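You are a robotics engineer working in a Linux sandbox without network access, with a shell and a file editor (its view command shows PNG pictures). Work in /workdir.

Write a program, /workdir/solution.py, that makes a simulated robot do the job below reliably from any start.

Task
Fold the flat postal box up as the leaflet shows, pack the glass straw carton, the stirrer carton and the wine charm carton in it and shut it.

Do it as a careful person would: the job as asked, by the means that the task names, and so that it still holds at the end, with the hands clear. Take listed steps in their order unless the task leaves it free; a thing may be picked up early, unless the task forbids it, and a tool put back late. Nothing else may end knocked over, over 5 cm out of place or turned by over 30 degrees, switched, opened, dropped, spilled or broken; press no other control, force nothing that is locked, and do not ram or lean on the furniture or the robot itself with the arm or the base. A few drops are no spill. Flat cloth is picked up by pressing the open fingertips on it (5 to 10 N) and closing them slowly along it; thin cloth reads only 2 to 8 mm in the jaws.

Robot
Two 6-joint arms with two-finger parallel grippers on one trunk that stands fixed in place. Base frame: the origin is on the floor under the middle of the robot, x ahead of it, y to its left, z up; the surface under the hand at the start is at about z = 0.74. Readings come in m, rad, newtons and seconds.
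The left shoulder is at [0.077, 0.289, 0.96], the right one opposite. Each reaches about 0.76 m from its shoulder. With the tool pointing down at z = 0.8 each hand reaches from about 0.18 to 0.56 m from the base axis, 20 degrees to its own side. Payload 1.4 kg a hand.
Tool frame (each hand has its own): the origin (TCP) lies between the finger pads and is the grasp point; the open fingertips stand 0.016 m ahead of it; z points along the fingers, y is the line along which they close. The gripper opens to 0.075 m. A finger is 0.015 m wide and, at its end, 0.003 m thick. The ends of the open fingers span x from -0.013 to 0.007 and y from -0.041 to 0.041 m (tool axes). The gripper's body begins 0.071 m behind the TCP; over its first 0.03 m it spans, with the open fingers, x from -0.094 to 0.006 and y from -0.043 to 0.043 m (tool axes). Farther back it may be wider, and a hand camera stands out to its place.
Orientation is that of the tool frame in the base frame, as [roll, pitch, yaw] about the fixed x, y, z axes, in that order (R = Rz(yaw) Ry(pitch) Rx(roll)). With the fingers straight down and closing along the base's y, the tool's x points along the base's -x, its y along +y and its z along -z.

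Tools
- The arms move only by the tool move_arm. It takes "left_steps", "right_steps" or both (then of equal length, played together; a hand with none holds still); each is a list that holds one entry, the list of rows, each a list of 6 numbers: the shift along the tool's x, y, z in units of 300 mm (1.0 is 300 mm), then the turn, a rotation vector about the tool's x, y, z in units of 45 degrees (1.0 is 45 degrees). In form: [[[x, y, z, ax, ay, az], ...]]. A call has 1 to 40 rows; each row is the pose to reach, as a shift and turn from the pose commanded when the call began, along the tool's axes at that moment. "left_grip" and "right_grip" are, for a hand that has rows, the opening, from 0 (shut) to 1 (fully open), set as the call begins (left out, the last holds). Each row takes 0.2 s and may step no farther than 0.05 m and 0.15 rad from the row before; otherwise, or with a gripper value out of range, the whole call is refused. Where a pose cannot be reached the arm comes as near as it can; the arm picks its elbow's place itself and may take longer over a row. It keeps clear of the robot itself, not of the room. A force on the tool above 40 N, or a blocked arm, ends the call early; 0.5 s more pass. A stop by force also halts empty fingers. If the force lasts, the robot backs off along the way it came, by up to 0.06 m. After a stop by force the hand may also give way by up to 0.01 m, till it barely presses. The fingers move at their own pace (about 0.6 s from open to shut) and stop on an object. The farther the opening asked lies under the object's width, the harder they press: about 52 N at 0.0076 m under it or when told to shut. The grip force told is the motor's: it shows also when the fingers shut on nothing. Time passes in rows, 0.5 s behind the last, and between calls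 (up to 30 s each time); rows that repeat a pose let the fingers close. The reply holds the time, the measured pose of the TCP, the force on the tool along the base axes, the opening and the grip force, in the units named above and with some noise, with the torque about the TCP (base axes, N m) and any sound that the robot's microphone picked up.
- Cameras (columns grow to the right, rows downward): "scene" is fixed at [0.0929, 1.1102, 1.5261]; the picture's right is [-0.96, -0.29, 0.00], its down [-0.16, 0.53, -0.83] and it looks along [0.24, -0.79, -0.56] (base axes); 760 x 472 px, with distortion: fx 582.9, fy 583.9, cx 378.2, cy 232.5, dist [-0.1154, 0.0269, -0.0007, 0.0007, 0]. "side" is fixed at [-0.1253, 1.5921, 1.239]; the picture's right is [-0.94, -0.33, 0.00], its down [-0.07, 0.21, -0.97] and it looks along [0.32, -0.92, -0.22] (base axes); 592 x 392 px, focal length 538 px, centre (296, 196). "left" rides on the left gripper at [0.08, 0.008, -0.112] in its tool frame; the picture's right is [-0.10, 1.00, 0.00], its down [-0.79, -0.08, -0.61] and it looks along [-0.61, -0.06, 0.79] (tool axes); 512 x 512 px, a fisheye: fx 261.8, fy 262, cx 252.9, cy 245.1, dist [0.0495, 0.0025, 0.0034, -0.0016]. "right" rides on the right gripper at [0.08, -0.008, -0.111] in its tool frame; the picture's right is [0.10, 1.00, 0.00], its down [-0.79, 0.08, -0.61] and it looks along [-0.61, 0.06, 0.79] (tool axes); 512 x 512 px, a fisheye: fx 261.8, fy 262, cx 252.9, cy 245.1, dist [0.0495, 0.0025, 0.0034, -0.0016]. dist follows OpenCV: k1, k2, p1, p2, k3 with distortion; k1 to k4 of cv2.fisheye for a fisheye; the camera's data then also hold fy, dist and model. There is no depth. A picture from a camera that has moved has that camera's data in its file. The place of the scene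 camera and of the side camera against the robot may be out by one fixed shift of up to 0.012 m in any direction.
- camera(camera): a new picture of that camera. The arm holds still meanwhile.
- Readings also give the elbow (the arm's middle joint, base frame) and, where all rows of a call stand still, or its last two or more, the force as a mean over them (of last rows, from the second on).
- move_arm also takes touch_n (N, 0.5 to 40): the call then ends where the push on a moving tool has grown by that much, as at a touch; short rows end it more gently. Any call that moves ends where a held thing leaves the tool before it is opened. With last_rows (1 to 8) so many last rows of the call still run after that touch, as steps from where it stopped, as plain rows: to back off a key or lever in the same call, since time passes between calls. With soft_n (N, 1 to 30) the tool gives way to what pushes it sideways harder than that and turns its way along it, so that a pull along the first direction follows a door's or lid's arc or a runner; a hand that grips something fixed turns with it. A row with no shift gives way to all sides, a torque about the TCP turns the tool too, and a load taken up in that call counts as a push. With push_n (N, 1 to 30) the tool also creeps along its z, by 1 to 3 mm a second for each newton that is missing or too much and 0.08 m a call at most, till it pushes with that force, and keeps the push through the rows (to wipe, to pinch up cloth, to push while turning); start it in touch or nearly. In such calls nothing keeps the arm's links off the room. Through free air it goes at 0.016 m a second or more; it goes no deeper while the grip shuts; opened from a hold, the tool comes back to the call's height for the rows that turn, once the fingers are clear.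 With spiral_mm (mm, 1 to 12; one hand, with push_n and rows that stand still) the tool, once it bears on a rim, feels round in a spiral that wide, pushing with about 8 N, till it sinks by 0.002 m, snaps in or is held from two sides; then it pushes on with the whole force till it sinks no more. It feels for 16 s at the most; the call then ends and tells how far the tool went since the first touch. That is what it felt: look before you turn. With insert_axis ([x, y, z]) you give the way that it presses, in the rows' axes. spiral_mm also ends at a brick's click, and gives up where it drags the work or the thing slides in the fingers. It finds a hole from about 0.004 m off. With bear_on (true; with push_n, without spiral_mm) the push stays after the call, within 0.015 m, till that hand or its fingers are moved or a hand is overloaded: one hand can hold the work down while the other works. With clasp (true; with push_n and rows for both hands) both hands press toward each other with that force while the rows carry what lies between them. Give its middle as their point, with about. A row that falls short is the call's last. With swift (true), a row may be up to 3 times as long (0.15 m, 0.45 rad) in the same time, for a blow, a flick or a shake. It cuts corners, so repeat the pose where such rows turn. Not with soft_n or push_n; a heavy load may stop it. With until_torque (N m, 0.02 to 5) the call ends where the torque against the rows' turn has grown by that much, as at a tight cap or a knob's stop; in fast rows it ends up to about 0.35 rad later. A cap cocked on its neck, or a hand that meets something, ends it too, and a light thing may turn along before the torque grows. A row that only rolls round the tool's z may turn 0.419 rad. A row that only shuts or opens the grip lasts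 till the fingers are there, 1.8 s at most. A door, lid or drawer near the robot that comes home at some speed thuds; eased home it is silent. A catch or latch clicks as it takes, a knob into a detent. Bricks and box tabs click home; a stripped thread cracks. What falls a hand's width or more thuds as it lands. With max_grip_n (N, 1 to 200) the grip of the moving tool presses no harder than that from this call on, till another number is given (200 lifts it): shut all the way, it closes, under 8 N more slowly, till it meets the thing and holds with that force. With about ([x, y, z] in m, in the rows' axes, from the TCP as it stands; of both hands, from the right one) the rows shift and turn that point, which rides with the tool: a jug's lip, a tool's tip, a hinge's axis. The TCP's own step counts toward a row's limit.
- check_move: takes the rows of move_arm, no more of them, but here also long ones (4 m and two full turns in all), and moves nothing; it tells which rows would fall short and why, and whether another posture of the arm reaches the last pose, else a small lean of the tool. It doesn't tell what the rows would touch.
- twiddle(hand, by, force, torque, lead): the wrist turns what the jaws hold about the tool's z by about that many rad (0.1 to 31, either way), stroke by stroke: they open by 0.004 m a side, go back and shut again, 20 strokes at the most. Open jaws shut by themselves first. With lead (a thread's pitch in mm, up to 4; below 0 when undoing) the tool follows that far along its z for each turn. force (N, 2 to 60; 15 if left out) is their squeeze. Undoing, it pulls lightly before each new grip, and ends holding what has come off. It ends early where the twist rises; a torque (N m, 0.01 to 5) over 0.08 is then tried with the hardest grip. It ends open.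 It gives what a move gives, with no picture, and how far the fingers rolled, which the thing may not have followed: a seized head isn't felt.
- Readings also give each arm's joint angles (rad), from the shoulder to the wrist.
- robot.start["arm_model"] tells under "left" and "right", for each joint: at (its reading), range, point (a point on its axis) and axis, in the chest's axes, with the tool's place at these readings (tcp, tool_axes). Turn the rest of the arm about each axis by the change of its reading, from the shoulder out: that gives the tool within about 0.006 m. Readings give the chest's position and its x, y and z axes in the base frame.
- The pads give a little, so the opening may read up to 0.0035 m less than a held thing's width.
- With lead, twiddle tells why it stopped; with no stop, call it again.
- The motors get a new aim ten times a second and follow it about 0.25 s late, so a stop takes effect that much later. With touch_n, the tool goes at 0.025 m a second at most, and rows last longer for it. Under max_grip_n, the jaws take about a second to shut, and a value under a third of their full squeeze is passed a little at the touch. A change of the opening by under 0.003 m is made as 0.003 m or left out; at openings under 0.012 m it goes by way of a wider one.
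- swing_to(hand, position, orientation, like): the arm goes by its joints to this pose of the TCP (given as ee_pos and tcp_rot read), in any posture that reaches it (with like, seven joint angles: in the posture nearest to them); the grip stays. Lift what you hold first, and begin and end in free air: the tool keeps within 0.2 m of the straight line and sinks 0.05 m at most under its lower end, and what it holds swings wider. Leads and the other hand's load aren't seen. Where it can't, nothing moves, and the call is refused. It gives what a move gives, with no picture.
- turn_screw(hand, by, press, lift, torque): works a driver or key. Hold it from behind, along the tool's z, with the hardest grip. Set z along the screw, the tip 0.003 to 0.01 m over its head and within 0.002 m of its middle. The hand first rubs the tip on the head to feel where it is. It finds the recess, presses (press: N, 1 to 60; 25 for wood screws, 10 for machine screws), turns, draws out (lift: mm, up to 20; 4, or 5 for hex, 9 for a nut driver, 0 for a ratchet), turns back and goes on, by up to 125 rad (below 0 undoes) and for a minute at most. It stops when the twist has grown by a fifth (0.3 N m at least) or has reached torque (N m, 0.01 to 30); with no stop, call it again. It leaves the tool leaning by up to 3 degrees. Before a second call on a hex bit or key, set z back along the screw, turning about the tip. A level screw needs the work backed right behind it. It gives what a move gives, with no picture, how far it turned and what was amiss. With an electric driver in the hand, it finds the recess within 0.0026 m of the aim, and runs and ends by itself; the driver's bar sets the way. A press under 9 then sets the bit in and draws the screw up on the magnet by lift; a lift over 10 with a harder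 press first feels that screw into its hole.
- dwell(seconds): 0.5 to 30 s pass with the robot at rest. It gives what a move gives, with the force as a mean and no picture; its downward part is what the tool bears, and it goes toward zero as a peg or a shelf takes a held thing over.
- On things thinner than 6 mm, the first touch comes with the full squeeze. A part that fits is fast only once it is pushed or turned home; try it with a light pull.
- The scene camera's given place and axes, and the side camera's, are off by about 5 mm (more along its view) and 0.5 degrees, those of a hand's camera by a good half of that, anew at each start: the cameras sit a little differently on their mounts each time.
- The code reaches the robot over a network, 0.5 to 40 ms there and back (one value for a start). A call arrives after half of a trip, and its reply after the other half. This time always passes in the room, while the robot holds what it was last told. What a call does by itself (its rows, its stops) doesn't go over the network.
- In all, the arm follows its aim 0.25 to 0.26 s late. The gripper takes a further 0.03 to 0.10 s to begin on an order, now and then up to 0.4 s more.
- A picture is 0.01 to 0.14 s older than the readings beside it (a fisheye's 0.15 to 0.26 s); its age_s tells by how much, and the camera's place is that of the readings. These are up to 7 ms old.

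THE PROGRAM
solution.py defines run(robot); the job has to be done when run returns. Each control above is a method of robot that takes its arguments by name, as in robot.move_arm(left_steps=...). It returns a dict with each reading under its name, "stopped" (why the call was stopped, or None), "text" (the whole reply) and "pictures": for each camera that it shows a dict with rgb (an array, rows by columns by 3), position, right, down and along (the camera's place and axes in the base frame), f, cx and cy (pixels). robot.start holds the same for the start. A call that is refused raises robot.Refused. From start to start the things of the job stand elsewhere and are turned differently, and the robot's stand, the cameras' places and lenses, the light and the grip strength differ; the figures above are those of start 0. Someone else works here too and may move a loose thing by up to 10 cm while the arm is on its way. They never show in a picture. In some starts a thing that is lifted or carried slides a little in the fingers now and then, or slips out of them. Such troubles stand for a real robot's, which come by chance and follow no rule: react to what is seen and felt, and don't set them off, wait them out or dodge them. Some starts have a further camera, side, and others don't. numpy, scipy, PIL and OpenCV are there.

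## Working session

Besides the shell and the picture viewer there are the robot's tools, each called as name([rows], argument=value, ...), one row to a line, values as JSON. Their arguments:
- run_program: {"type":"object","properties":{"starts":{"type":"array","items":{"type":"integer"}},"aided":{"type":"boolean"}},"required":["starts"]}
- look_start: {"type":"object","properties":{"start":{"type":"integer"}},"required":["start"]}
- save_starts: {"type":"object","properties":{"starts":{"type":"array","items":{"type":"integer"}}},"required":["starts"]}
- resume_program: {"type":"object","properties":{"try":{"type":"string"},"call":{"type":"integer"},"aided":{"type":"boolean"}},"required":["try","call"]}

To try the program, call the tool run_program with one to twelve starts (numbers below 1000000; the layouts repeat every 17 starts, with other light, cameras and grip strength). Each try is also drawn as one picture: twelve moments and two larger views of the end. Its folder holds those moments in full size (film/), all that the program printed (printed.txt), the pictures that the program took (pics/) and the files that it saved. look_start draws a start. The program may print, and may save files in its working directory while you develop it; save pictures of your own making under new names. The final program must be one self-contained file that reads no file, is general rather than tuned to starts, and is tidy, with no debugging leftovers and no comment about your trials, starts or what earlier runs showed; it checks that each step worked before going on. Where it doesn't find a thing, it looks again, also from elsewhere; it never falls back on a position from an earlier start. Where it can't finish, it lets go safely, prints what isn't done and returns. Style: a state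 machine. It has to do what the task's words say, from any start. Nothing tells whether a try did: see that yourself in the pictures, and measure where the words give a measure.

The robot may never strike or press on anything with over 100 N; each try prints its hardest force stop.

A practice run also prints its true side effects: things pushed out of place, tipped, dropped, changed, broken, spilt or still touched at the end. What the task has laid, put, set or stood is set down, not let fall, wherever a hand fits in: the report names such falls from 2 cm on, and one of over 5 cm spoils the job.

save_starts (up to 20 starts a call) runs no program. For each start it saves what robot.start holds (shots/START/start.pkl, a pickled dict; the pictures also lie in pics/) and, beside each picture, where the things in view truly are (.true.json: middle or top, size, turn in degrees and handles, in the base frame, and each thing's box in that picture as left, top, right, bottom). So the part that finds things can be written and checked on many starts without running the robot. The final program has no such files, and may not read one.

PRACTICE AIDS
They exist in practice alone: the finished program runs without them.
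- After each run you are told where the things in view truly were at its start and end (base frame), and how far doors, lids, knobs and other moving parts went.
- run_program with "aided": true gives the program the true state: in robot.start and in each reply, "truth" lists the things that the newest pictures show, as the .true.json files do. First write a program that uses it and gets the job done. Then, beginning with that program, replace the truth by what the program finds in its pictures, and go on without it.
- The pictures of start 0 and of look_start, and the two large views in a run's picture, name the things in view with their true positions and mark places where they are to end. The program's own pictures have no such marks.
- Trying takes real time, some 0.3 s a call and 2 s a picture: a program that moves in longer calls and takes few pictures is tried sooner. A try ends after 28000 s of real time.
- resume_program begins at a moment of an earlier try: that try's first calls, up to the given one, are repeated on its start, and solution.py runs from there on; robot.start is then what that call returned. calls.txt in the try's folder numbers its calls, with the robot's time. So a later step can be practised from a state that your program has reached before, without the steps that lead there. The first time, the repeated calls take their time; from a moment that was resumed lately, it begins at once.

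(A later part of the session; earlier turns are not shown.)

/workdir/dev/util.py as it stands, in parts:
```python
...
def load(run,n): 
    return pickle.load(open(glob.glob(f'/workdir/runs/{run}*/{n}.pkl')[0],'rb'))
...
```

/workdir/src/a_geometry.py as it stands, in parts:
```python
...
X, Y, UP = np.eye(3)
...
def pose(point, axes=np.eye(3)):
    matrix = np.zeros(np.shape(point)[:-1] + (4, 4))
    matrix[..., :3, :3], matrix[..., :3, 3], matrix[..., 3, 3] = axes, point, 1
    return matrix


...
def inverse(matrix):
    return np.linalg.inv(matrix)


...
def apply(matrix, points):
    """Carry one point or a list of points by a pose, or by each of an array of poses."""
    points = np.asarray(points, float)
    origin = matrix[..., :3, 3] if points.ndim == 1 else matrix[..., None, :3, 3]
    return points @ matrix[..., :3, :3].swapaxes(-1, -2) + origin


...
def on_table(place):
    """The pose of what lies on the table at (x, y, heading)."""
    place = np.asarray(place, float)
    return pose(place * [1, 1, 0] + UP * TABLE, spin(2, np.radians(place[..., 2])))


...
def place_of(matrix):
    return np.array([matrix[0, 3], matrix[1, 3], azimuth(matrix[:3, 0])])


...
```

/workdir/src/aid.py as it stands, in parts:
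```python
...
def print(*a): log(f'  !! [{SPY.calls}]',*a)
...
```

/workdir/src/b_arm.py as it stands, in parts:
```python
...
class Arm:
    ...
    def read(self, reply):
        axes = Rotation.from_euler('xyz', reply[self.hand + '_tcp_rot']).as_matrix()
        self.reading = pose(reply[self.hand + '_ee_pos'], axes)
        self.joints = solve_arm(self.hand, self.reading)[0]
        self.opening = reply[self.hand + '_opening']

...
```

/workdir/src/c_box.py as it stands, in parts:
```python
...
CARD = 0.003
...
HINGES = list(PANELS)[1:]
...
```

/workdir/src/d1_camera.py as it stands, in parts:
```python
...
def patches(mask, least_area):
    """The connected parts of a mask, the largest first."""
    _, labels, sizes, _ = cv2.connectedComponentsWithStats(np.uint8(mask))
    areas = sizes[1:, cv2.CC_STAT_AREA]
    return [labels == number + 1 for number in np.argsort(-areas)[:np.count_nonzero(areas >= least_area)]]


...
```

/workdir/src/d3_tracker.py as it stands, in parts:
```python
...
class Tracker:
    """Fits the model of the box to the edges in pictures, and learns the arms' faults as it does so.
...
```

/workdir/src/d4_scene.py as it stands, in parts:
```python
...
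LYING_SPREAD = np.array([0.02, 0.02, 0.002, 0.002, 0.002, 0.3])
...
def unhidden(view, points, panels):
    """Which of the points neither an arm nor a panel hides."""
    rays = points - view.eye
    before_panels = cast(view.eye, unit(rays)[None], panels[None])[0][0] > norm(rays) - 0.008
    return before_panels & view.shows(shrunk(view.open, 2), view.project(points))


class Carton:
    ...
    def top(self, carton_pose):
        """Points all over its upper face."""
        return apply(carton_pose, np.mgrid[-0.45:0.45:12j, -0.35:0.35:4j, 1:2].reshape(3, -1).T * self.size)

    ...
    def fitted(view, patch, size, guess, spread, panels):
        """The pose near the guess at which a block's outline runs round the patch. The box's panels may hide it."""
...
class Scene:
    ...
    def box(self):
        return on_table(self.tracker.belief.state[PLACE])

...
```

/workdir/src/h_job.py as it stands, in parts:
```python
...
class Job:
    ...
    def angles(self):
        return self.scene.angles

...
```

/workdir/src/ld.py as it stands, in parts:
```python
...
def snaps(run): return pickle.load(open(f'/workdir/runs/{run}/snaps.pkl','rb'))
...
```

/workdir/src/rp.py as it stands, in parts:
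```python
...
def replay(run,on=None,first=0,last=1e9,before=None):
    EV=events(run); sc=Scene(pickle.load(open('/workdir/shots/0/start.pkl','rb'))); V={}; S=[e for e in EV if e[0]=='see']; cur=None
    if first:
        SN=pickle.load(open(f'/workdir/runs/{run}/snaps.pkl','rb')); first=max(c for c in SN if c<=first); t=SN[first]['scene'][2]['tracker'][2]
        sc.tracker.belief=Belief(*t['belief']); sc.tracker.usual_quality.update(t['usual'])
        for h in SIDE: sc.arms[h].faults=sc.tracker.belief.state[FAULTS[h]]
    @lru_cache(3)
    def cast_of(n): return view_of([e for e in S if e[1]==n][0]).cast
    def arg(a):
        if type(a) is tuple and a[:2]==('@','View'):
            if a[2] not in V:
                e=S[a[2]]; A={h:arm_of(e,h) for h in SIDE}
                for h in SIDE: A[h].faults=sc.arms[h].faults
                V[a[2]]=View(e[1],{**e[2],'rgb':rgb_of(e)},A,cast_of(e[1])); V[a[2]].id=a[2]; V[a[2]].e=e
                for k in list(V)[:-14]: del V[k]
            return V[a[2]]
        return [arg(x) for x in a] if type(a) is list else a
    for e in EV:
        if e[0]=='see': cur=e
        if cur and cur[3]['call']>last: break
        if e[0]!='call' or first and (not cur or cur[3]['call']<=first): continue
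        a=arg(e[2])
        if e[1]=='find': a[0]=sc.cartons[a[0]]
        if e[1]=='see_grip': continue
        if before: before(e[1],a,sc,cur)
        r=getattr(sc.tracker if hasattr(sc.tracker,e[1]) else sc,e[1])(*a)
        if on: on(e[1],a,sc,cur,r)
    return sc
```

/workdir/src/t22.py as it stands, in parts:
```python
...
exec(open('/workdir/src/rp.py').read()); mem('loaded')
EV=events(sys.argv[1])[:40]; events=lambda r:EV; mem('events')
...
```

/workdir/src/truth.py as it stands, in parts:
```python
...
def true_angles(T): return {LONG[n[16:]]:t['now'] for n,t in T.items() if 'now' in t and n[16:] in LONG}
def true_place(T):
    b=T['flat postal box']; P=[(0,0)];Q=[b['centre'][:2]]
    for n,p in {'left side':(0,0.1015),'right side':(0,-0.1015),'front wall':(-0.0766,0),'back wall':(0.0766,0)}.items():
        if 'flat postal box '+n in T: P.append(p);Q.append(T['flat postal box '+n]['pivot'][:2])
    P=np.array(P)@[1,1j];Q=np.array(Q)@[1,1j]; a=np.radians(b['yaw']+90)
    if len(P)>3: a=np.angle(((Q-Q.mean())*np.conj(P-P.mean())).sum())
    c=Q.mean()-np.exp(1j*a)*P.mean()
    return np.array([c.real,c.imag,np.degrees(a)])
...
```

```bash
cd /workdir/src && cat d1_camera.py d2_edges.py
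```

```text
# ======================================================================== pictures

LENS = np.array([0.08, 0, -0.112])
CARD_TINT, GREY_TINT, GLARE_TINT = np.array([[0.22, 0.4], [0.05, 0.15], [0.03, 0.09]])
SCALES, FINENESS = (1, 2, 4), 8000


def sample(image, pixels):
    """The image's values at pixels (..., 2); 0 outside it."""
    flat = pixels.reshape(-1, 2).astype(np.float32)
    values = cv2.remap(image, np.resize(flat, (len(flat) // 500 + 1, 500, 2)), None, cv2.INTER_LINEAR)
    return values.reshape(-1, *image.shape[2:])[:len(flat)].reshape(pixels.shape[:-1] + image.shape[2:])


def blur(image, sigma):
    return cv2.GaussianBlur(image.astype(np.float32), (0, 0), sigma)


def shrunk(mask, pixels):
    return cv2.erode(np.uint8(mask), cv2.getStructuringElement(cv2.MORPH_ELLIPSE, (2 * pixels + 1,) * 2)) > 0


def grown(mask, pixels):
    return ~shrunk(~mask, pixels)


def patches(mask, least_area):
    """The connected parts of a mask, the largest first."""
    _, labels, sizes, _ = cv2.connectedComponentsWithStats(np.uint8(mask))
    areas = sizes[1:, cv2.CC_STAT_AREA]
    return [labels == number + 1 for number in np.argsort(-areas)[:np.count_nonzero(areas >= least_area)]]


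def joined(masks, like):
    return np.any([np.zeros_like(like), *masks], 0)


class View:
    """A picture, the pose of its camera, and what its pixels show.

    `shade` is the logarithm of brightness. `tint` holds the logarithms of red over green and of green over blue,
    freed of the camera's colour `cast`. Where that is not known yet, it is taken from the card and wood in view.
    """

    def __init__(self, name, picture, arms, cast=None):
        self.name, self.arm = name, copy(arms.get(name))
        self.given = pose(picture['position'], frame(np.array(picture['along']), np.array(picture['right'])))
        self.pose = self.arm.camera_correction(self.arm.faults) @ self.given if self.arm else self.given
        self.focus = np.array([picture['f'], picture.get('fy', picture['f'])])
        self.centre = np.array([picture['cx'], picture['cy']])
        k = picture.get('dist', np.zeros(5))
        if picture.get('model') == 'fisheye':
            self.angles = np.linspace(0, 1.6, 200)
            self.radii = self.angles * np.polyval([*k[::-1], 1], self.angles ** 2)
        else:
            self.angles = np.linspace(0, 0.9, 200)
            self.radii = np.tan(self.angles) * np.polyval([k[4], k[1], k[0], 1], np.tan(self.angles) ** 2)
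        rgb = picture['rgb'].astype(np.float32) + 4
        self.shade, self.tint = np.log(rgb.mean(2)), -np.diff(np.log(blur(rgb, 0.8)))
        self.open = ~self.covered(arms.values()) & grown(blur(rgb.max(2), 2) > 22, 1)
        self.cast = self.cast_on_table() if cast is None else cast
        self.tint -= np.float32(self.cast)

    def cast_on_table(self):
        spots = self.project(np.mgrid[0.25:0.6:30j, -0.05:0.45:30j, TABLE:TABLE:1j].reshape(3, -1).T)
        casts = sample(self.tint, spots)[self.shows(self.open, spots)] - CARD_TINT
        return np.median(casts, 0) if len(casts) else np.zeros(2)

    def moved_to(self, camera_pose):
        """The same picture, as if it had been taken from there."""
        view = copy(self)
        view.pose, view.slopes = camera_pose, self.slopes
        return view

    @property
    def eye(self):
        return self.pose[:3, 3]

    def project(self, points):
        local = (points - self.eye) @ self.pose[:3, :3]
        aside = norm(local[..., :2]) + 1e-9
        radius = np.interp(np.arctan2(aside, local[..., 2]), self.angles, self.radii)
        return local[..., :2] * (radius / aside)[..., None] * self.focus + self.centre

    def rays(self, pixels):
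        aside = (pixels - self.centre) / self.focus
        radius = norm(aside)[..., None] + 1e-9
        angle = np.interp(radius, self.radii, self.angles)
        return np.concatenate([aside / radius * np.sin(angle), np.cos(angle)], -1) @ self.pose[:3, :3].T

    def on_level(self, pixels, height):
        rays = self.rays(pixels)
        return self.eye + rays * (height - self.eye[2]) / np.minimum(rays[..., 2:], -0.01)

    @staticmethod
    def shows(mask, pixels):
        return sample(np.uint8(mask), pixels) > 0

    def covered(self, arms):
        """The pixels that the arms hide."""
        height, width = self.shade.shape
        balls = np.vstack([arm.true_balls for arm in arms]) - self.eye
        radii = np.tile(RADII + np.interp(RADII, [0.002, 0.012, 0.019], [0, 0.006, 0]), len(arms))
        radii += 0.002 + 0.025 * norm(balls)
        far = norm(balls) > radii + 0.005
        rays = self.rays(np.stack(np.meshgrid(np.arange(1.5, width, 4), np.arange(1.5, height, 4)), -1))
        inside = (rays @ unit(balls[far]).T - np.sqrt(1 - (radii / norm(balls))[far] ** 2)).max(-1)
        return cv2.resize(inside, (width, height)) > 0

    @cached_property
    def brown(self):
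        """The pixels that show card or wood."""
        red, yellow = np.moveaxis(blur(self.tint, 1), -1, 0)
        return self.open & (red + yellow > 0.33) & (red > 0.04) & (yellow > 0.15) & (yellow < red + 0.32)

    def colours(self, sigma, neutral=GREY_TINT):
        """The hue and the strength of the pixels' colours."""
        colour = blur(self.tint, sigma) - neutral
        return azimuth(np.moveaxis(colour, -1, 0)), norm(colour)

    @cached_property
    def table(self):
        """The pixels that surely show the table or card, and not the floor, which is yellower."""
        hue, _ = self.colours(3)
        mask = shrunk(self.brown & (blur(self.tint.sum(2), 1.5) > 0.47) & (hue < 61), 1)
        pixels = np.stack(np.meshgrid(*map(np.arange, mask.shape[::-1])), -1)
        return joined(patches(mask, 4000), mask) & (self.rays(pixels)[..., 2] < -0.3)

    @cached_property
    def slopes(self):
        """Slopes of shade, redness and depth of colour; curvatures of shade at three scales; and where they hold."""
        valid = shrunk(grown(self.brown, 2), 3) & self.open
        planes = np.dstack([self.shade, self.tint[..., 0], self.tint.sum(2)])
        filled = blur(planes * valid[..., None], 4) / (blur(valid, 4)[..., None] + 1e-6)
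        shade, red, depth = np.moveaxis(np.where(valid[..., None], planes, filled), -1, 0)

        def derivative(plane, sigma, dx, dy):
            return cv2.Sobel(blur(plane, sigma), -1, dx, dy, ksize=1 if dx * dy == 0 else 3) * (
                sigma ** (dx + dy) / (4 if dx * dy else 1 if dx + dy == 2 else 2))

        first = [derivative(plane, sigma, *order) for plane, sigma in ((shade, 1), (red, 1.8), (depth, 1.3))
                 for order in ((1, 0), (0, 1))]
        second = [derivative(shade, sigma, *order) for sigma in SCALES for order in ((2, 0), (1, 1), (0, 2))]
        return cv2.merge([np.int16(np.rint(plane * FINENESS)) for plane in first + second + [shrunk(valid, 2)]])

    def slopes_at(self, pixels):
        return sample(self.slopes, pixels) / np.float32(FINENESS)

    @cached_property
    def cardness(self):
        """From -1 on wood to 1 on card, which is less red than the wood near it, or of a deeper colour in shade."""
        def local(plane, mask, sigma):
            return ndimage.uniform_filter(plane * mask, sigma) / (ndimage.uniform_filter(np.float32(mask), sigma) + 1e-4)

        brown = self.brown & (self.colours(3)[0] < 62)
        red, depth = local(self.tint[..., 0], brown, 7), local(self.tint.sum(2), brown, 5)
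        paler = local(red - 0.3 * depth, brown & (depth < 0.8), 220) - (red - 0.3 * depth)
        values = np.clip(np.maximum(paler / 0.015, (depth - 0.8) / 0.1), -1, 1)
        return np.float32(np.where(brown, values, -0.5 * self.open))


# ======================================================================== the box's edges in a picture

CUT, FOLD, SLOT = range(3)
Pieces = namedtuple('Pieces', 'panel parent sort middle half')


def _pieces():
    """Short straight pieces of the blank's cut edges, creases and slots; each runs clockwise round its panel."""
    def on_crease(name, ends):
        return np.abs((ends - PANELS[name].crease) @ cross(UP, PANELS[name].axis)).max() < 0.0002

    lines = [('floor', SLOT, np.array([[-0.0699, 0.057 * side - 0.013, 0], [-0.0699, 0.057 * side + 0.013, 0]]))
             for side in (1, -1)]
    for name, panel in PANELS.items():
        corners = np.c_[panel.outline, np.zeros(len(panel.outline))]
        if cv2.contourArea(np.float32(panel.outline), True) > 0:
            corners = corners[::-1]
        for ends in np.stack([corners, np.roll(corners, -1, 0)], 1):
            if not any(on_crease(child, ends) for child in HINGES if PANELS[child].parent == name):
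                lines.append((name, FOLD if panel.parent and on_crease(name, ends) else CUT, ends))
    rows = []
    for name, sort, (a, b) in lines:
        count = int(norm(b - a) / 0.015 + 0.6)
        rows += [(NUMBER[name], NUMBER[PANELS[name].parent or name], sort,
                  a + (b - a) * (k + 0.5) / count + UP * CARD / 2, (b - a) / count / 2) for k in range(count)]
    return Pieces(*map(np.array, zip(*rows)))


def _blank():
    """For each millimetre of the flat blank, the number of its panel."""
    numbers = np.full((700, 700), -1, np.int16)
    for number, panel in enumerate(PANELS.values()):
        cv2.fillPoly(numbers, [np.int32((panel.outline[:, ::-1] * 1000 + 350) * 8)], number, shift=3)
    return numbers


PIECES, BLANK = _pieces(), _blank()


def cast(eye, rays, poses):
    """How far rays (states, n, 3) go till they meet a panel (states, panels, 4, 4), and which one that is."""
    axes = poses[..., :3, :3]
    eyes, rays = (eye - poses[..., None, :3, 3]) @ axes, rays[:, None] @ axes
    reach = (CARD / 2 - eyes[..., 2]) / (rays[..., 2] + 1e-12)
    cells = np.clip((eyes[..., :2] + rays[..., :2] * reach[..., None]) * 1000 + 350.5, 0, len(BLANK) - 1).astype(int)
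    reach[(BLANK[cells[..., 0], cells[..., 1]] != np.arange(len(PANELS))[:, None]) | (reach < 0)] = np.inf
    return reach.min(1), reach.argmin(1)


DAYLIGHT = np.array([0.77, 0.19, 1])
RIM_BAND, SLIT, CREASE, CONTRAST, PLAIN = range(5)

# For each look of an edge, how much the cues speak for it (as log odds). The columns: the change of shade as it is
# expected, and either way; the changes of redness and of depth of colour; darkness; ripple; and a constant.
EVIDENCE = np.array([[0.0, 0.0, 1.13, 0.0, 0.8, 1.09, -1.84],
                     [0.0, 0.0, 0.0, 0.0, 1.6, 0.0, -1.01],
                     [0.0, 0.0, 0.0, 0.0, 1.2, 0.0, -0.87],
                     [1.67, 0.0, 0.0, 0.29, 0.0, 0.0, -2.09],
                     [0.0, 1.63, 0.79, 0.0, 0.0, -0.64, -1.45]])


def shade_of(normals):
    return np.log(0.37 + 0.63 * np.maximum(normals @ DAYLIGHT, 0))


def tolerant(odds, sigma=0):
    """Log odds that allow for a piece being hidden by something unforeseen, or lying some pixels aside."""
    ratios = np.exp(np.minimum(odds, 3.5))
    return np.log(0.15 + 0.85 * (ndimage.gaussian_filter1d(ratios, sigma) if sigma else ratios))


class Edges:
    """The pieces that a view would show of the box in some states (states, panels, 4, 4), and how they would look."""

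    def __init__(self, view, poses, chosen=slice(None)):
        panel, parent, sort, middle, half = (column[chosen] for column in PIECES)
        own = poses[:, panel]
        middle, half = apply(own, middle[:, None])[..., 0, :], (own[..., :3, :3] @ half[..., None])[..., 0]
        normal, other = own[..., :3, 2], poses[:, parent][..., :3, 2]
        outward, back, distance = unit(cross(normal, half)), unit(view.eye - middle), norm(view.eye - middle)
        across = unit(cross(back, half))
        across *= np.sign(dot(across, outward))[..., None]

        def beside(offset):
            """The normal of the face that is seen there, its distance from the piece's panel, and if it is wood."""
            rays = unit(middle + across * offset - view.eye)
            reach, met = cast(view.eye, rays, poses)
            normals, wood = np.take_along_axis(poses[..., :3, 2], met[..., None], 1), reach > 9
            normals = np.where(wood[..., None], UP, normals * -np.sign(dot(normals, rays))[..., None])
            return normals, np.abs(dot(view.eye + rays * np.minimum(reach, 9)[..., None] - middle, normal)), wood

        (near, near_gap, near_wood), (far, far_gap, far_wood) = beside(-0.0028), beside(0.0028)
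        flush = (dot(near, far) > 0.985) & (np.maximum(near_gap, far_gap) < 0.002)
        contrast, wood = shade_of(far) - shade_of(near), far_wood * 1 - near_wood
        band = (sort == CUT) & (dot(outward, back) > 0.1) & ~flush
        face_on = band & (dot(outward, back) > 0.5)
        look = np.select([face_on, np.abs(contrast) > 0.3, (sort == FOLD) & (wood == 0), flush, band],
                         [RIM_BAND, CONTRAST, CREASE, SLIT, RIM_BAND], PLAIN)
        width = np.select([look == CREASE, band, sort == SLOT], [0.005, CARD * dot(outward, back), 0.004], 0.0015)

        # The line that shows lies on one of the card's faces; a cut face is dark, and joins the darker side.
        hollow = np.where(np.minimum(dot(normal, back), dot(other, back)) > 0, 1, -1)
        corner = (normal + other) * (hollow / np.maximum(1 + dot(normal, other), 0.8))[..., None]
        face = np.sign(dot(normal, back)) * np.where(band, -np.sign(contrast) * (look == CONTRAST), 1)
        point = middle + np.where((sort == FOLD)[:, None], corner, normal * face[..., None]) * CARD / 2

        seen = (cast(view.eye, unit(point - view.eye), poses)[0] > norm(point - view.eye) - 0.002)
        seen &= flush | (sort != SLOT)
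        self.view, (self.state, number) = view, np.nonzero(seen)
        self.piece, self.point, self.look = np.arange(len(PIECES.panel))[chosen][number], point[seen], look[seen]
        self.contrast, self.wood = np.clip(contrast[seen] / 0.4, -1, 1), wood[seen]
        self.pixel = view.project(self.point)
        self.along = view.project(self.point + half[seen]) - self.pixel
        sideways = view.project(self.point + across[seen] * 0.001) - self.pixel
        self.normal = unit(self.along[:, ::-1] * [1, -1] + 1e-9)
        self.normal *= np.sign(dot(self.normal, sideways))[:, None]
        self.weight = np.minimum(norm(self.along) / 4.5, 1) * (view.slopes_at(self.pixel)[:, -1] > 0.99)
        self.sigma = (width * view.focus[0] / distance)[seen] * 0.45

    def cues(self, offsets):
        """The cues (pieces, offsets, cues) with the pieces shifted sideways by some pixels, and where they hold."""
        pixels = self.pixel[:, None] + self.normal[:, None] * offsets[:, None]
        values = self.view.slopes_at(pixels + np.multiply.outer([-0.8, -0.4, 0, 0.4, 0.8], self.along[:, None]))
        x, y = np.float32(self.normal.T[..., None])
        ripple = np.abs(values[..., 0] * y - values[..., 1] * x).mean(0)
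        values = values.mean(0)
        shade, red, depth = (values[..., k] * x + values[..., k + 1] * y for k in (0, 2, 4))
        shares = [np.interp(self.sigma, SCALES, row)[:, None] for row in np.eye(3)]
        dark = sum(share * (values[..., k] * x * x + 2 * values[..., k + 1] * x * y + values[..., k + 2] * y * y)
                   for k, share in zip((6, 9, 12), shares))
        contrast, wood = self.contrast[:, None], self.wood[:, None] * (1 - np.abs(self.contrast[:, None]))
        dark /= np.where(self.look == CREASE, 0.008, 0.03)[:, None]
        cues = [np.arcsinh(shade / 0.03) * contrast, np.arcsinh(np.abs(shade) / 0.015), np.arcsinh(red / 0.006) * wood,
                np.arcsinh(depth / 0.025) * -contrast, np.arcsinh(dark), np.arcsinh(ripple / 0.015), 1 + 0 * shade]
        return np.stack(cues, -1), values[..., 15] > 0.99

    def odds(self, offsets):
        """The log odds (pieces, offsets) that a piece lies so many pixels aside; 0 where the picture does not tell."""
        cues, valid = self.cues(offsets)
        return (cues @ EVIDENCE[self.look][..., None])[..., 0] * valid

    def score(self):
        """The log odds that each piece lies where it is expected, give or take a pixel."""
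        return tolerant(self.odds(np.array([-1, 0, 1])).max(1) - 0.3) * self.weight

    def levers(self):
        """How many pixels each piece moves sideways for a twist (shift, turn about the base's origin)."""
        slopes = dot(self.view.project(self.point + np.eye(3)[:, None] * 1e-4) - self.pixel, self.normal).T / 1e-4
        return np.hstack([slopes, cross(self.point, slopes)])
```

```bash
cd /workdir/src && cat voff.py v26.py | cut -c1-260; cat > v34.py <<'E'
exec(open('/workdir/src/rp.py').read())
run=sys.argv[1]; first,last=int(sys.argv[2]),int(sys.argv[3])
def on(kind,a,sc,cur,r):
    t=sc.tracker; T=true_angles(cur[3]['seen']); ids=[v.id for v in (a[0] if a and type(a[0]) is list else a) if isinstance(v,View)]
    print(cur[3]['call'],kind,ids,r,list(t.doubts),' '.join(f'{n} {sc.angles[n]:.0f}/{T[n]:.0f}' for n in HINGES if abs(sc.angles[n]-T.get(n,0))>5 or n in('back','lid')),np.round((place_of(sc.box)-true_place(cur[3]['seen']))*[1e3,1e3,1]),len(t.views))
_s=Tracker.scan
def scan(t,n): r=_s(t,n); print('      scan',n,np.round(r,2)); return r
Tracker.scan=scan
replay(run,on,first,last)
E
python3 v34.py 111_start41 1101 1300
```

```text
import pickle,sys,time,glob
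for _f in 'a_geometry b_arm c_box d_room d1_camera d2_edges d3_tracker d4_scene truth'.split(): exec(open(f'/workdir/src/{_f}.py').read())
exec(open('/workdir/dev/calfix.py').read())
np.set_printoptions(precision=3,suppress=True,linewidth=200)
def events(run): return pickle.load(open(f'/workdir/runs/{run}/events.pkl','rb'))
def sees(run): return [e for e in events(run) if e[0]=='see']
def rgb_of(e): return np.ascontiguousarray(cv2.imdecode(e[2]['rgb'],1)[...,::-1])
def arm_of(e,h):
    a=object.__new__(Arm); vars(a).update(e[3]['arms'][h]); return a
def true_cam(e):
    c=Camera(e[2]); a=arm_of(e,e[1]); c.pose=a.tool@nudge(a.faults[12:])@inverse(a.reading)@c.pose; return c
def truth_of(e):
    T=e[3]['seen']; return on_table(true_place(T)),{**{n:0 for n in HINGES},**true_angles(T)}
def grid(T,cols,name='a'):
    T=list(T)
    while len(T)%cols: T.append(T[0]*0)
    cv2.imwrite(f'/workdir/v/{name}.png',np.vstack([np.hstack(T[i:i+cols]) for i in range(0,len(T),cols)]))
def wire(im,cam,box,angles,k=2,col=(255,255,0),zs=(CARD/2,)):
    for p,M in zip(PANELS.values(),box@panel_poses(angles)):
        for a,b in zip(p.outline,np.roll(p.outline,-1,0)):
            L=np.linspace(a,b,int(norm(b-a)/0.006)+2)
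            for z in zs:
                for u in cam.project(apply(M,np.c_[L,np.full(len(L),z)])): cv2.circle(im,tuple(np.int32((u*k+(k-1)/2)*16)),12,col,-1,cv2.LINE_AA,4)
    return im
def big(e,k=2): return cv2.resize(cv2.imdecode(e[2]['rgb'],1),None,fx=k,fy=k,interpolation=cv2.INTER_CUBIC)
def view_of(e): return View(e[1],{**e[2],'rgb':rgb_of(e)},{h:arm_of(e,h) for h in SIDE})
def tinted(v):
    im=np.uint8(np.clip(np.exp(v.shade)[...,None].repeat(3,2)-4,0,255))[...,::-1].copy(); im[~v.open]=im[~v.open]//2+np.uint8([0,0,110]); m=v.open&~v.brown; im[m]=im[m]//2+np.uint8([120,0,0]); return im

def shot(n):
    st=pickle.load(open(f'/workdir/shots/{n}/start.pkl','rb')); T={}
    import json
    for f in glob.glob(f'/workdir/shots/{n}/pics/*.true.json'):
        j=json.load(open(f)); T.update({t['name']:t for t in (j if isinstance(j,list) else j['things'])})
    return st,T
def drawn(v,edges,odds,k=2):
    im=cv2.resize(np.uint8(np.clip(np.exp(v.shade)[...,None].repeat(3,2)-4,0,255))[...,::-1],None,fx=k,fy=k,interpolation=cv2.INTER_CUBIC)
    for p,o in zip(edges.pixel,odds):
        if o: cv2.circle(im,tuple(np.int32((p*k+(k-1)/2)*16)),26,(0,255,0) if o>0.7 else (0,255,255) if o>-0.3 else (0,0,255),-1,cv2.LINE_AA,4)
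    return im
exec(open('/workdir/src/ld.py').read())
CASTS={}
def views_of(run,calls):
    if not any(k[0]==run for k in CASTS) and calls!=range(9): views_of(run,range(9))
    E=pickle.load(open(f'/workdir/runs/{run}/events.pkl','rb')); out=[]
    for e in E:
        if e[0]=='see' and e[3]['call'] in calls:
            arms={}
            for h,d in e[3]['arms'].items(): a=object.__new__(Arm); vars(a).update(d); arms[h]=a
            p=dict(e[2]); p['rgb']=cv2.imdecode(p['rgb'],1)[...,::-1]
            v=View(e[1],p,arms,CASTS.get((run,e[1]))); CASTS.setdefault((run,e[1]),v.cast); v.info=e[3]; out.append(v)
    return out
if __name__=='__main__':
    job=job_at('107_start12',889); c=job.scene.cartons[2]; T=[]
    for v in views_of('107_start12',[894,836,872]):
        im=np.uint8(np.exp(v.shade)[...,None].repeat(3,2)-4)[...,::-1].copy()
        for p in c.patches(v): cv2.drawContours(im,cv2.findContours(np.uint8(p),0,1)[0],-1,(0,255,0))
        for q in v.project(c.top(c.pose)): cv2.circle(im,tuple(np.int32(q)),1,(255,255,0))
        print([(round(s.merit,2),place_of(s.pose)) for s in c.sightings(v,job.scene.panels)],place_of(c.pose),c.size)
        hue,st=v.colours(0.5); px=v.project(c.top(c.pose)); print('hue',np.percentile(sample(np.float32(hue),px),[10,30,50,70,90]),'str',np.percentile(sample(np.float32(st),px),[10,30,50,70,90]),'shade',np.percentile(sample(v.shade,px),[10,50,90]))
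        T.append(im)
    grid(T,3)
1105 follow [159] True [] back 31/32 lid -0/-0 [ 4. -2. -1.] 1
1110 follow [160] True [] back 32/32 lid -0/-1 flap 85/79 [ 5. -4. -1.] 2
1110 expect [] None ['back', 'lid', 'flap'] back 88/32 lid 93/-1 flap 87/79 [ 5. -4. -1.] 0
1143 follow [161] True ['back', 'lid', 'flap'] back 88/37 lid 93/44 flap 87/80 [ 5. -3. -2.] 1
1146 follow [162] True ['back', 'lid', 'flap'] back 88/37 lid 93/44 flap 87/80 [ 6. -2. -0.] 1
      scan back [63.49  0.94]
      scan lid [1.83 0.99]
      scan flap [86.28  0.63]
1146 resolve [] None ['flap'] back 63/37 lid 2/44 flap 87/80 [ 6. -2. -0.] 1
1149 follow [163] False ['flap'] back 63/37 lid 2/44 flap 87/80 [ 6. -2. -0.] 1
1152 search [163, 164, 165] True ['flap'] back 62/37 lid 2/44 flap 85/80 [ 5. -1. -0.] 2
      scan flap [86.09  0.6 ]
1152 resolve [] None ['flap'] back 62/37 lid 2/44 flap 85/80 [ 5. -1. -0.] 2
1155 follow [166] False ['flap'] back 62/37 lid 2/44 flap 85/80 [ 5. -1. -0.] 0
1158 search [166, 167, 168] True ['flap'] back 62/37 lid 2/44 flap 85/80 [ 5. -1. -0.] 2
      scan flap [86.13  0.6 ]
1158 resolve [] None [] back 62/37 lid 2/44 flap 86/80 [ 5. -1. -0.] 2
1165 follow [169] True [] back 62/37 lid 2/44 flap 86/80 [ 5. -2. -0.] 3
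1170 follow [170] False [] back 62/38 lid 2/44 flap 86/80 [ 5. -2. -0.] 3
1173 search [170, 171, 172] True [] back 61/38 lid 2/44 flap 86/80 [ 7. -2. -0.] 2
1173 expect [] None ['back', 'lid', 'flap'] back 63/38 lid 0/44 flap 86/80 [ 7. -2. -0.] 0
1208 follow [173] False ['back', 'lid', 'flap'] ear_lb 91/121 top 88/95 inner 95/84 back 63/83 lid 0/50 flap 86/79 [ 5.  6. -3.] 0
1211 search [173, 174, 175] True ['back', 'lid', 'flap'] ear_lb 92/121 top 88/95 inner 95/84 back 63/83 lid 0/50 flap 86/79 [ 6. -1. -1.] 2
1214 follow [176] False ['back', 'lid', 'flap'] ear_lb 92/121 top 88/95 inner 95/84 back 63/83 lid 0/50 flap 86/79 [ 6. -1. -1.] 2
1217 search [176, 177, 178] True ['back', 'lid', 'flap'] ear_lb 93/121 top 88/95 inner 95/84 back 61/83 lid 2/50 flap 86/79 [ 6. -1. -0.] 2
      scan back [61.02  0.8 ]
1217 resolve [] None ['back', 'lid', 'flap'] ear_lb 93/121 top 88/95 inner 95/84 back 61/83 lid 2/50 flap 86/79 [ 6. -1. -0.] 2
1225 follow [179] True ['back', 'lid', 'flap'] ear_lb 93/121 top 88/95 inner 95/84 back 61/83 lid 2/50 flap 86/79 [ 7. -2. -0.] 3
1230 follow [180] True ['back', 'lid', 'flap'] top 87/95 inner 95/84 back 61/51 lid 2/50 flap 86/79 [ 6. -2. -0.] 4
1230 expect [] None ['back', 'lid', 'flap'] top 87/95 inner 95/84 back 88/51 lid 93/50 flap 87/79 [ 6. -2. -0.] 0
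1273 follow [181] True ['back', 'lid', 'flap'] top 87/95 inner 95/84 back 88/34 lid 93/47 [ 4. -0. -1.] 1
1276 follow [182] True ['back', 'lid', 'flap'] top 87/95 inner 95/84 back 88/34 lid 93/46 flap 87/80 [ 4.  1. -1.] 2
      scan back [85.    0.99]
      scan lid [81.59  1.  ]
      scan flap [88.  1.]
1276 resolve [] None [] top 87/95 inner 95/84 back 85/34 lid 82/46 flap 88/80 [ 4.  1. -1.] 2
```

```bash
cd /workdir/src && cat truth.py | head -20; cat > v35.py <<'E'
exec(open('/workdir/src/rp.py').read())
# accuracy of the fit of packed cartons in the views into the box
def go(run):
    SN=pickle.load(open(f'/workdir/runs/{run}/snaps.pkl','rb')); P=sorted(c for c in SN if SN[c]['state']=='pack'); end=min(c for c in SN if SN[c]['state']=='shut'); out=[]
    def on(kind,a,sc,cur,r):
        if kind=='follow' and r and not cur[3]['carried']:
            T=cur[3]['seen']; B=on_table(true_place(T)); v=a[0]
            for c in sc.cartons:
                t=T[c.name]; p=apply(inverse(B),t['centre'])
                if abs(p[0])<0.04 and abs(p[1])<0.09 and p[2]<0.016:
                    g=sc.box@pose([*c.slot,CARD]); seen=unhidden(v,c.top(g),sc.panels).mean()
                    if seen<0.6: continue
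                    S=[c.fitted(v,pa,c.size,g,LYING_SPREAD,sc.panels) for pa in c.patches(v)]
                    if not S: out.append(f'{c.name[0]}:none'); continue
                    s=max(S,key=lambda s:s.merit); q=apply(inverse(sc.box),apply(s.pose,UP*c.size[2]/2))
                    out.append(f'{c.name[0]}:{s.merit:.1f}({(q[0]-p[0])*1e3:.0f},{(q[1]-p[1])*1e3:.0f})')
    replay(run,on,P[0],end); print(run,*out,flush=True)
for r in sys.argv[1:]: go(r)
E
(python3 v35.py 111_start41 111_start21 111_start23 111_start25 110_start31 110_start19 110_start24 > /tmp/o1 2>&1 & python3 v35.py 111_start26 111_start27 111_start28 111_start30 110_start32 110_start33 110_start34 109_start22 >/tmp/o2 2>&1; wait); cat /tmp/o1 /tmp/o2
```

```text
# ---- development only: the true state
LONG={'front wall':'front','wall top':'top','inner wall':'inner','left side':'side_l','right side':'side_r','left front ear':'ear_lf','right front ear':'ear_rf','left back ear':'ear_lb','right back ear':'ear_rb','back wall':'back','lid':'lid','left lid wing':'wing_l','right lid wing':'wing_r','lid flap':'flap'}
def true_angles(T): return {LONG[n[16:]]:t['now'] for n,t in T.items() if 'now' in t and n[16:] in LONG}
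def true_place(T):
    b=T['flat postal box']; P=[(0,0)];Q=[b['centre'][:2]]
    for n,p in {'left side':(0,0.1015),'right side':(0,-0.1015),'front wall':(-0.0766,0),'back wall':(0.0766,0)}.items():
        if 'flat postal box '+n in T: P.append(p);Q.append(T['flat postal box '+n]['pivot'][:2])
    P=np.array(P)@[1,1j];Q=np.array(Q)@[1,1j]; a=np.radians(b['yaw']+90)
    if len(P)>3: a=np.angle(((Q-Q.mean())*np.conj(P-P.mean())).sum())
    c=Q.mean()-np.exp(1j*a)*P.mean()
    return np.array([c.real,c.imag,np.degrees(a)])
def true_room(T,skip=()):
    cells=Room.cells(); taken=np.zeros(Room.SHAPE,bool); T=dict(T)
    if 'white order tray' not in T and 'stirrer carton' in T:
        C=[t for n,t in T.items() if 'carton' in n and 'size' in t]; T['white order tray']=dict(centre=np.mean([t['centre'] for t in C],0)-UP*0.007,yaw=C[0]['yaw'],size=[0.18,0.24,0.012])
    for n,t in T.items():
        if ('carton' in n and 'size' in t or 'tray' in n) and n not in skip:
            taken|=(np.abs((cells-t['centre'])@about(UP,t['yaw']))<np.array(t['size'])/2+0.003).all(-1)
    return Room(taken,[0,0.22])
111_start41 g:0.7(-1,1) g:0.2(-2,0) g:1.0(-2,-0) g:0.5(8,3) g:0.7(-3,-2) g:0.6(-2,-0) s:0.7(7,-3) g:0.7(4,-3) s:0.4(4,-3) w:0.7(6,-0) g:0.6(4,-4) s:0.3(5,-6) w:1.0(0,-0) g:0.9(-9,-8) s:0.8(-12,-8) w:0.6(-7,-4)
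111_start21 g:0.8(-3,-2) g:1.0(-1,-3) g:1.0(-1,1) g:0.2(-2,-6) g:1.0(-2,-0) g:0.7(1,2) s:0.7(1,1) g:0.6(-3,-4) s:0.6(-3,-3) g:0.7(-3,-0) s:0.2(4,-3) w:0.3(8,-2) g:0.8(3,-2) s:0.3(6,-3) w:0.8(2,-1) g:0.4(-10,-7) s:0.4(-7,-8) w:0.3(1,-2)
111_start23 g:0.2(-3,-6) g:1.0(-2,1) g:0.7(-3,-1) s:0.8(6,-4) g:1.0(3,-2) s:0.5(3,-7) w:0.9(0,-0) g:0.5(4,-3) s:0.3(5,-7) w:1.0(1,0) g:0.7(-7,-6) s:0.5(-14,-11) w:0.4(-4,-2)
111_start25 g:0.0(-2,-2) g:1.0(-2,0) g:1.0(-4,-2) g:0.8(5,-4) s:0.4(4,-3) g:0.7(4,-3) s:0.4(4,-3) w:1.0(3,0) g:0.4(5,-4) s:0.6(5,-9) w:1.0(1,-0) g:0.9(-9,-8) s:0.8(-10,-8) w:0.5(-4,-3)
110_start31 g:0.2(-2,-4) g:1.0(-1,-0) g:0.8(5,-3) s:0.4(4,-4) g:0.8(-3,-3) s:0.6(-5,-4) g:0.7(8,2) s:0.6(6,1) g:0.8(-3,-2) s:0.5(-5,-3) g:0.7(7,2) s:0.6(7,1) g:0.8(-2,-2) s:0.5(-4,-3) g:0.6(8,2) s:0.6(7,1) g:0.7(-2,-1) s:0.4(-5,-4) g:0.8(3,-2) s:0.4(5,-3) w:0.9(2,0) g:0.8(-3,-2) s:0.5(-4,-2) w:1.0(-2,-1) g:0.7(6,-4) s:0.5(7,-8) w:1.0(2,-1)
110_start19 g:0.4(6,-1) g:0.8(-4,-2) g:0.7(-2,-1) s:0.8(6,-2) g:0.7(6,-4) s:0.2(4,-2) w:0.6(2,-1) g:0.7(7,2) s:0.9(6,-1) w:0.8(4,1) g:0.7(-7,-9) s:0.5(-6,-9) w:0.4(6,-0)
110_start24 g:0.2(-2,-2) g:1.0(-1,-1) g:0.7(-3,-1) s:0.8(3,-4) g:0.7(-2,-1) s:0.8(4,-4) g:0.8(-2,-2) s:0.6(-4,-3) g:1.0(-2,-3) s:0.7(-8,-5) g:1.0(-1,-3) s:0.8(-1,-3) g:1.0(-1,-2) s:0.6(-9,-5) g:1.0(-1,-3) s:0.6(-1,-4) g:0.8(5,-3) s:0.7(5,-4) w:1.0(0,-1) g:0.9(6,-4) s:0.6(6,-8) w:1.0(1,-1)
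111_start26 g:0.4(-2,-6) g:1.0(-2,0) g:0.7(4,-2) s:0.3(4,-2) g:0.7(3,-2) s:0.4(5,-3) w:1.0(2,-1) g:0.4(4,-3) s:0.4(4,-8) w:1.0(2,-1) g:0.9(-9,-9) s:0.6(-11,-9) w:0.7(-7,-5)
111_start27 g:0.1(-2,-5) g:0.1(-2,-4) g:0.7(-1,-0) s:0.7(6,-4) g:0.8(2,-3) s:0.3(5,-2) g:0.9(2,-5) s:0.5(3,-6) w:1.0(1,-0) g:1.0(1,2) s:0.9(0,1) w:0.8(0,1) g:0.5(3,-3) s:0.4(1,-5) w:1.0(2,0) g:0.9(-6,-7) s:0.9(-7,-6) w:0.6(-6,-3)
111_start28 g:0.0(-3,-6) g:1.0(-2,-0) g:0.7(-2,-1) s:0.7(5,-3) g:0.7(7,-6) s:0.2(6,-4) w:0.7(2,-1) g:0.3(3,-3) s:0.2(3,-7) w:0.9(4,-1) g:0.9(-6,-7) s:0.7(-9,-7) w:0.8(-6,-4)
111_start30 g:0.0(-2,-4) g:1.0(-2,-1) g:0.7(-2,-1) s:0.7(5,-4) g:0.7(5,-5) s:0.3(6,-5) w:0.7(-0,-0) g:0.8(4,-5) s:0.5(8,-8) w:1.0(2,-1) g:1.0(-6,-6) s:0.8(-10,-9) w:0.6(-6,-3)
110_start32 g:0.3(-2,-2) g:1.0(-2,-0) g:0.6(-2,-1) g:0.7(-3,-2) g:0.6(-1,-0) g:0.7(-3,-2) g:0.6(-1,-0) g:0.6(-3,-2) g:0.7(-3,-0) s:0.7(5,-3) g:0.7(5,-3) s:0.2(3,-3) g:1.0(-4,-3) s:0.8(-3,-2) g:0.7(3,-3) s:0.5(4,-3) g:0.9(-3,-3) s:0.7(-4,-4) g:0.7(6,-4) s:0.3(6,-5) g:1.0(-3,-3) s:0.6(-4,-4) g:0.7(7,-5) s:0.2(3,-2) w:0.6(-0,-1) g:0.8(5,-4) s:0.3(4,-6) w:0.9(2,-1)
110_start33 g:0.2(-3,-4) g:1.0(-2,-0) g:0.7(3,-3) s:0.3(6,-3) g:1.0(-2,0) s:0.4(-8,-5) w:0.8(-1,1) g:0.6(6,-4) s:0.6(5,-8) w:1.0(1,0)
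110_start34 g:0.7(-3,0) s:0.7(4,-3) g:0.8(6,-5) s:0.4(2,-3) w:0.8(-1,-1) g:0.8(5,-5) s:0.6(1,-3) w:1.0(0,-1)
109_start22 g:0.0(-2,-6) g:0.3(-2,-1) g:0.7(-3,-1) s:0.7(5,-3) g:0.8(6,-6) s:0.2(6,-4) w:0.7(-1,-0) g:0.8(5,-5) s:0.6(6,-7) w:1.0(2,-0)
```

```bash
cd /workdir/src; ls; wc -l a_geometry.py b_arm.py c_box.py d1_camera.py d2_edges.py d3_tracker.py d_room.py d4_scene.py e_motion.py f_planner.py g_steps.py e2_eyes.py h_job.py; cat mk.sh
```

```text
a_geometry.py
aid.py
aid_old.py
b_arm.py
c_box.py
cv.py
d1_camera.py
d2_edges.py
d3_tracker.py
d4_scene.py
d_room.py
e2_eyes.py
e_motion.py
f_planner.py
forces.py
g_steps.py
h_job.py
ld.py
lg.py
mk.sh
mont.py
odd.py
off.py
p.py
rec.py
rp.py
stub.py
sub.py
t0.py
t1.py
t10.py
t11.py
t12.py
t13.py
t14.py
t15.py
t16.py
t17.py
t18.py
t19.py
t2.py
t20.py
t21.py
t22.py
t23.py
t24.py
t25.py
t26.py
t27.py
t28.py
t3.py
t4.py
t5.py
t6.py
t7.py
t8.py
t9.py
tab.py
tr.py
truth.py
v1.py
v10.py
v11.py
v12.py
v13.py
v14.py
v15.py
v16.py
v17.py
v18.py
v2.py
v20.py
v21.py
v22.py
v23.py
v24.py
v25.py
v26.py
v27.py
v28.py
v29.py
v3.py
v30.py
v31.py
v31.sh
v32.py
v33.py
v34.py
v35.py
v4.py
v5.py
v6.py
v7.py
v8.py
v9.py
variants.py
voff.py
x.py
   132 a_geometry.py
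   248 b_arm.py
   101 c_box.py
   161 d1_camera.py
   151 d2_edges.py
   281 d3_tracker.py
    58 d_room.py
   171 d4_scene.py
   225 e_motion.py
   226 f_planner.py
   422 g_steps.py
   188 e2_eyes.py
   499 h_job.py
  2863 total
#!/bin/sh
# mk.sh [extra dev files]
cd /workdir/src
python3 - "$@" <<'P'
import sys
parts='a_geometry b_arm c_box d1_camera d2_edges d3_tracker d_room d4_scene e_motion f_planner g_steps e2_eyes h_job'.split()
text='\n\n\n'.join(open(f).read().strip('\n') for f in [p+'.py' for p in parts]+sys.argv[1:])+'\n'
compile(text,'solution.py','exec'); open('../solution.py','w').write(text)
P
```

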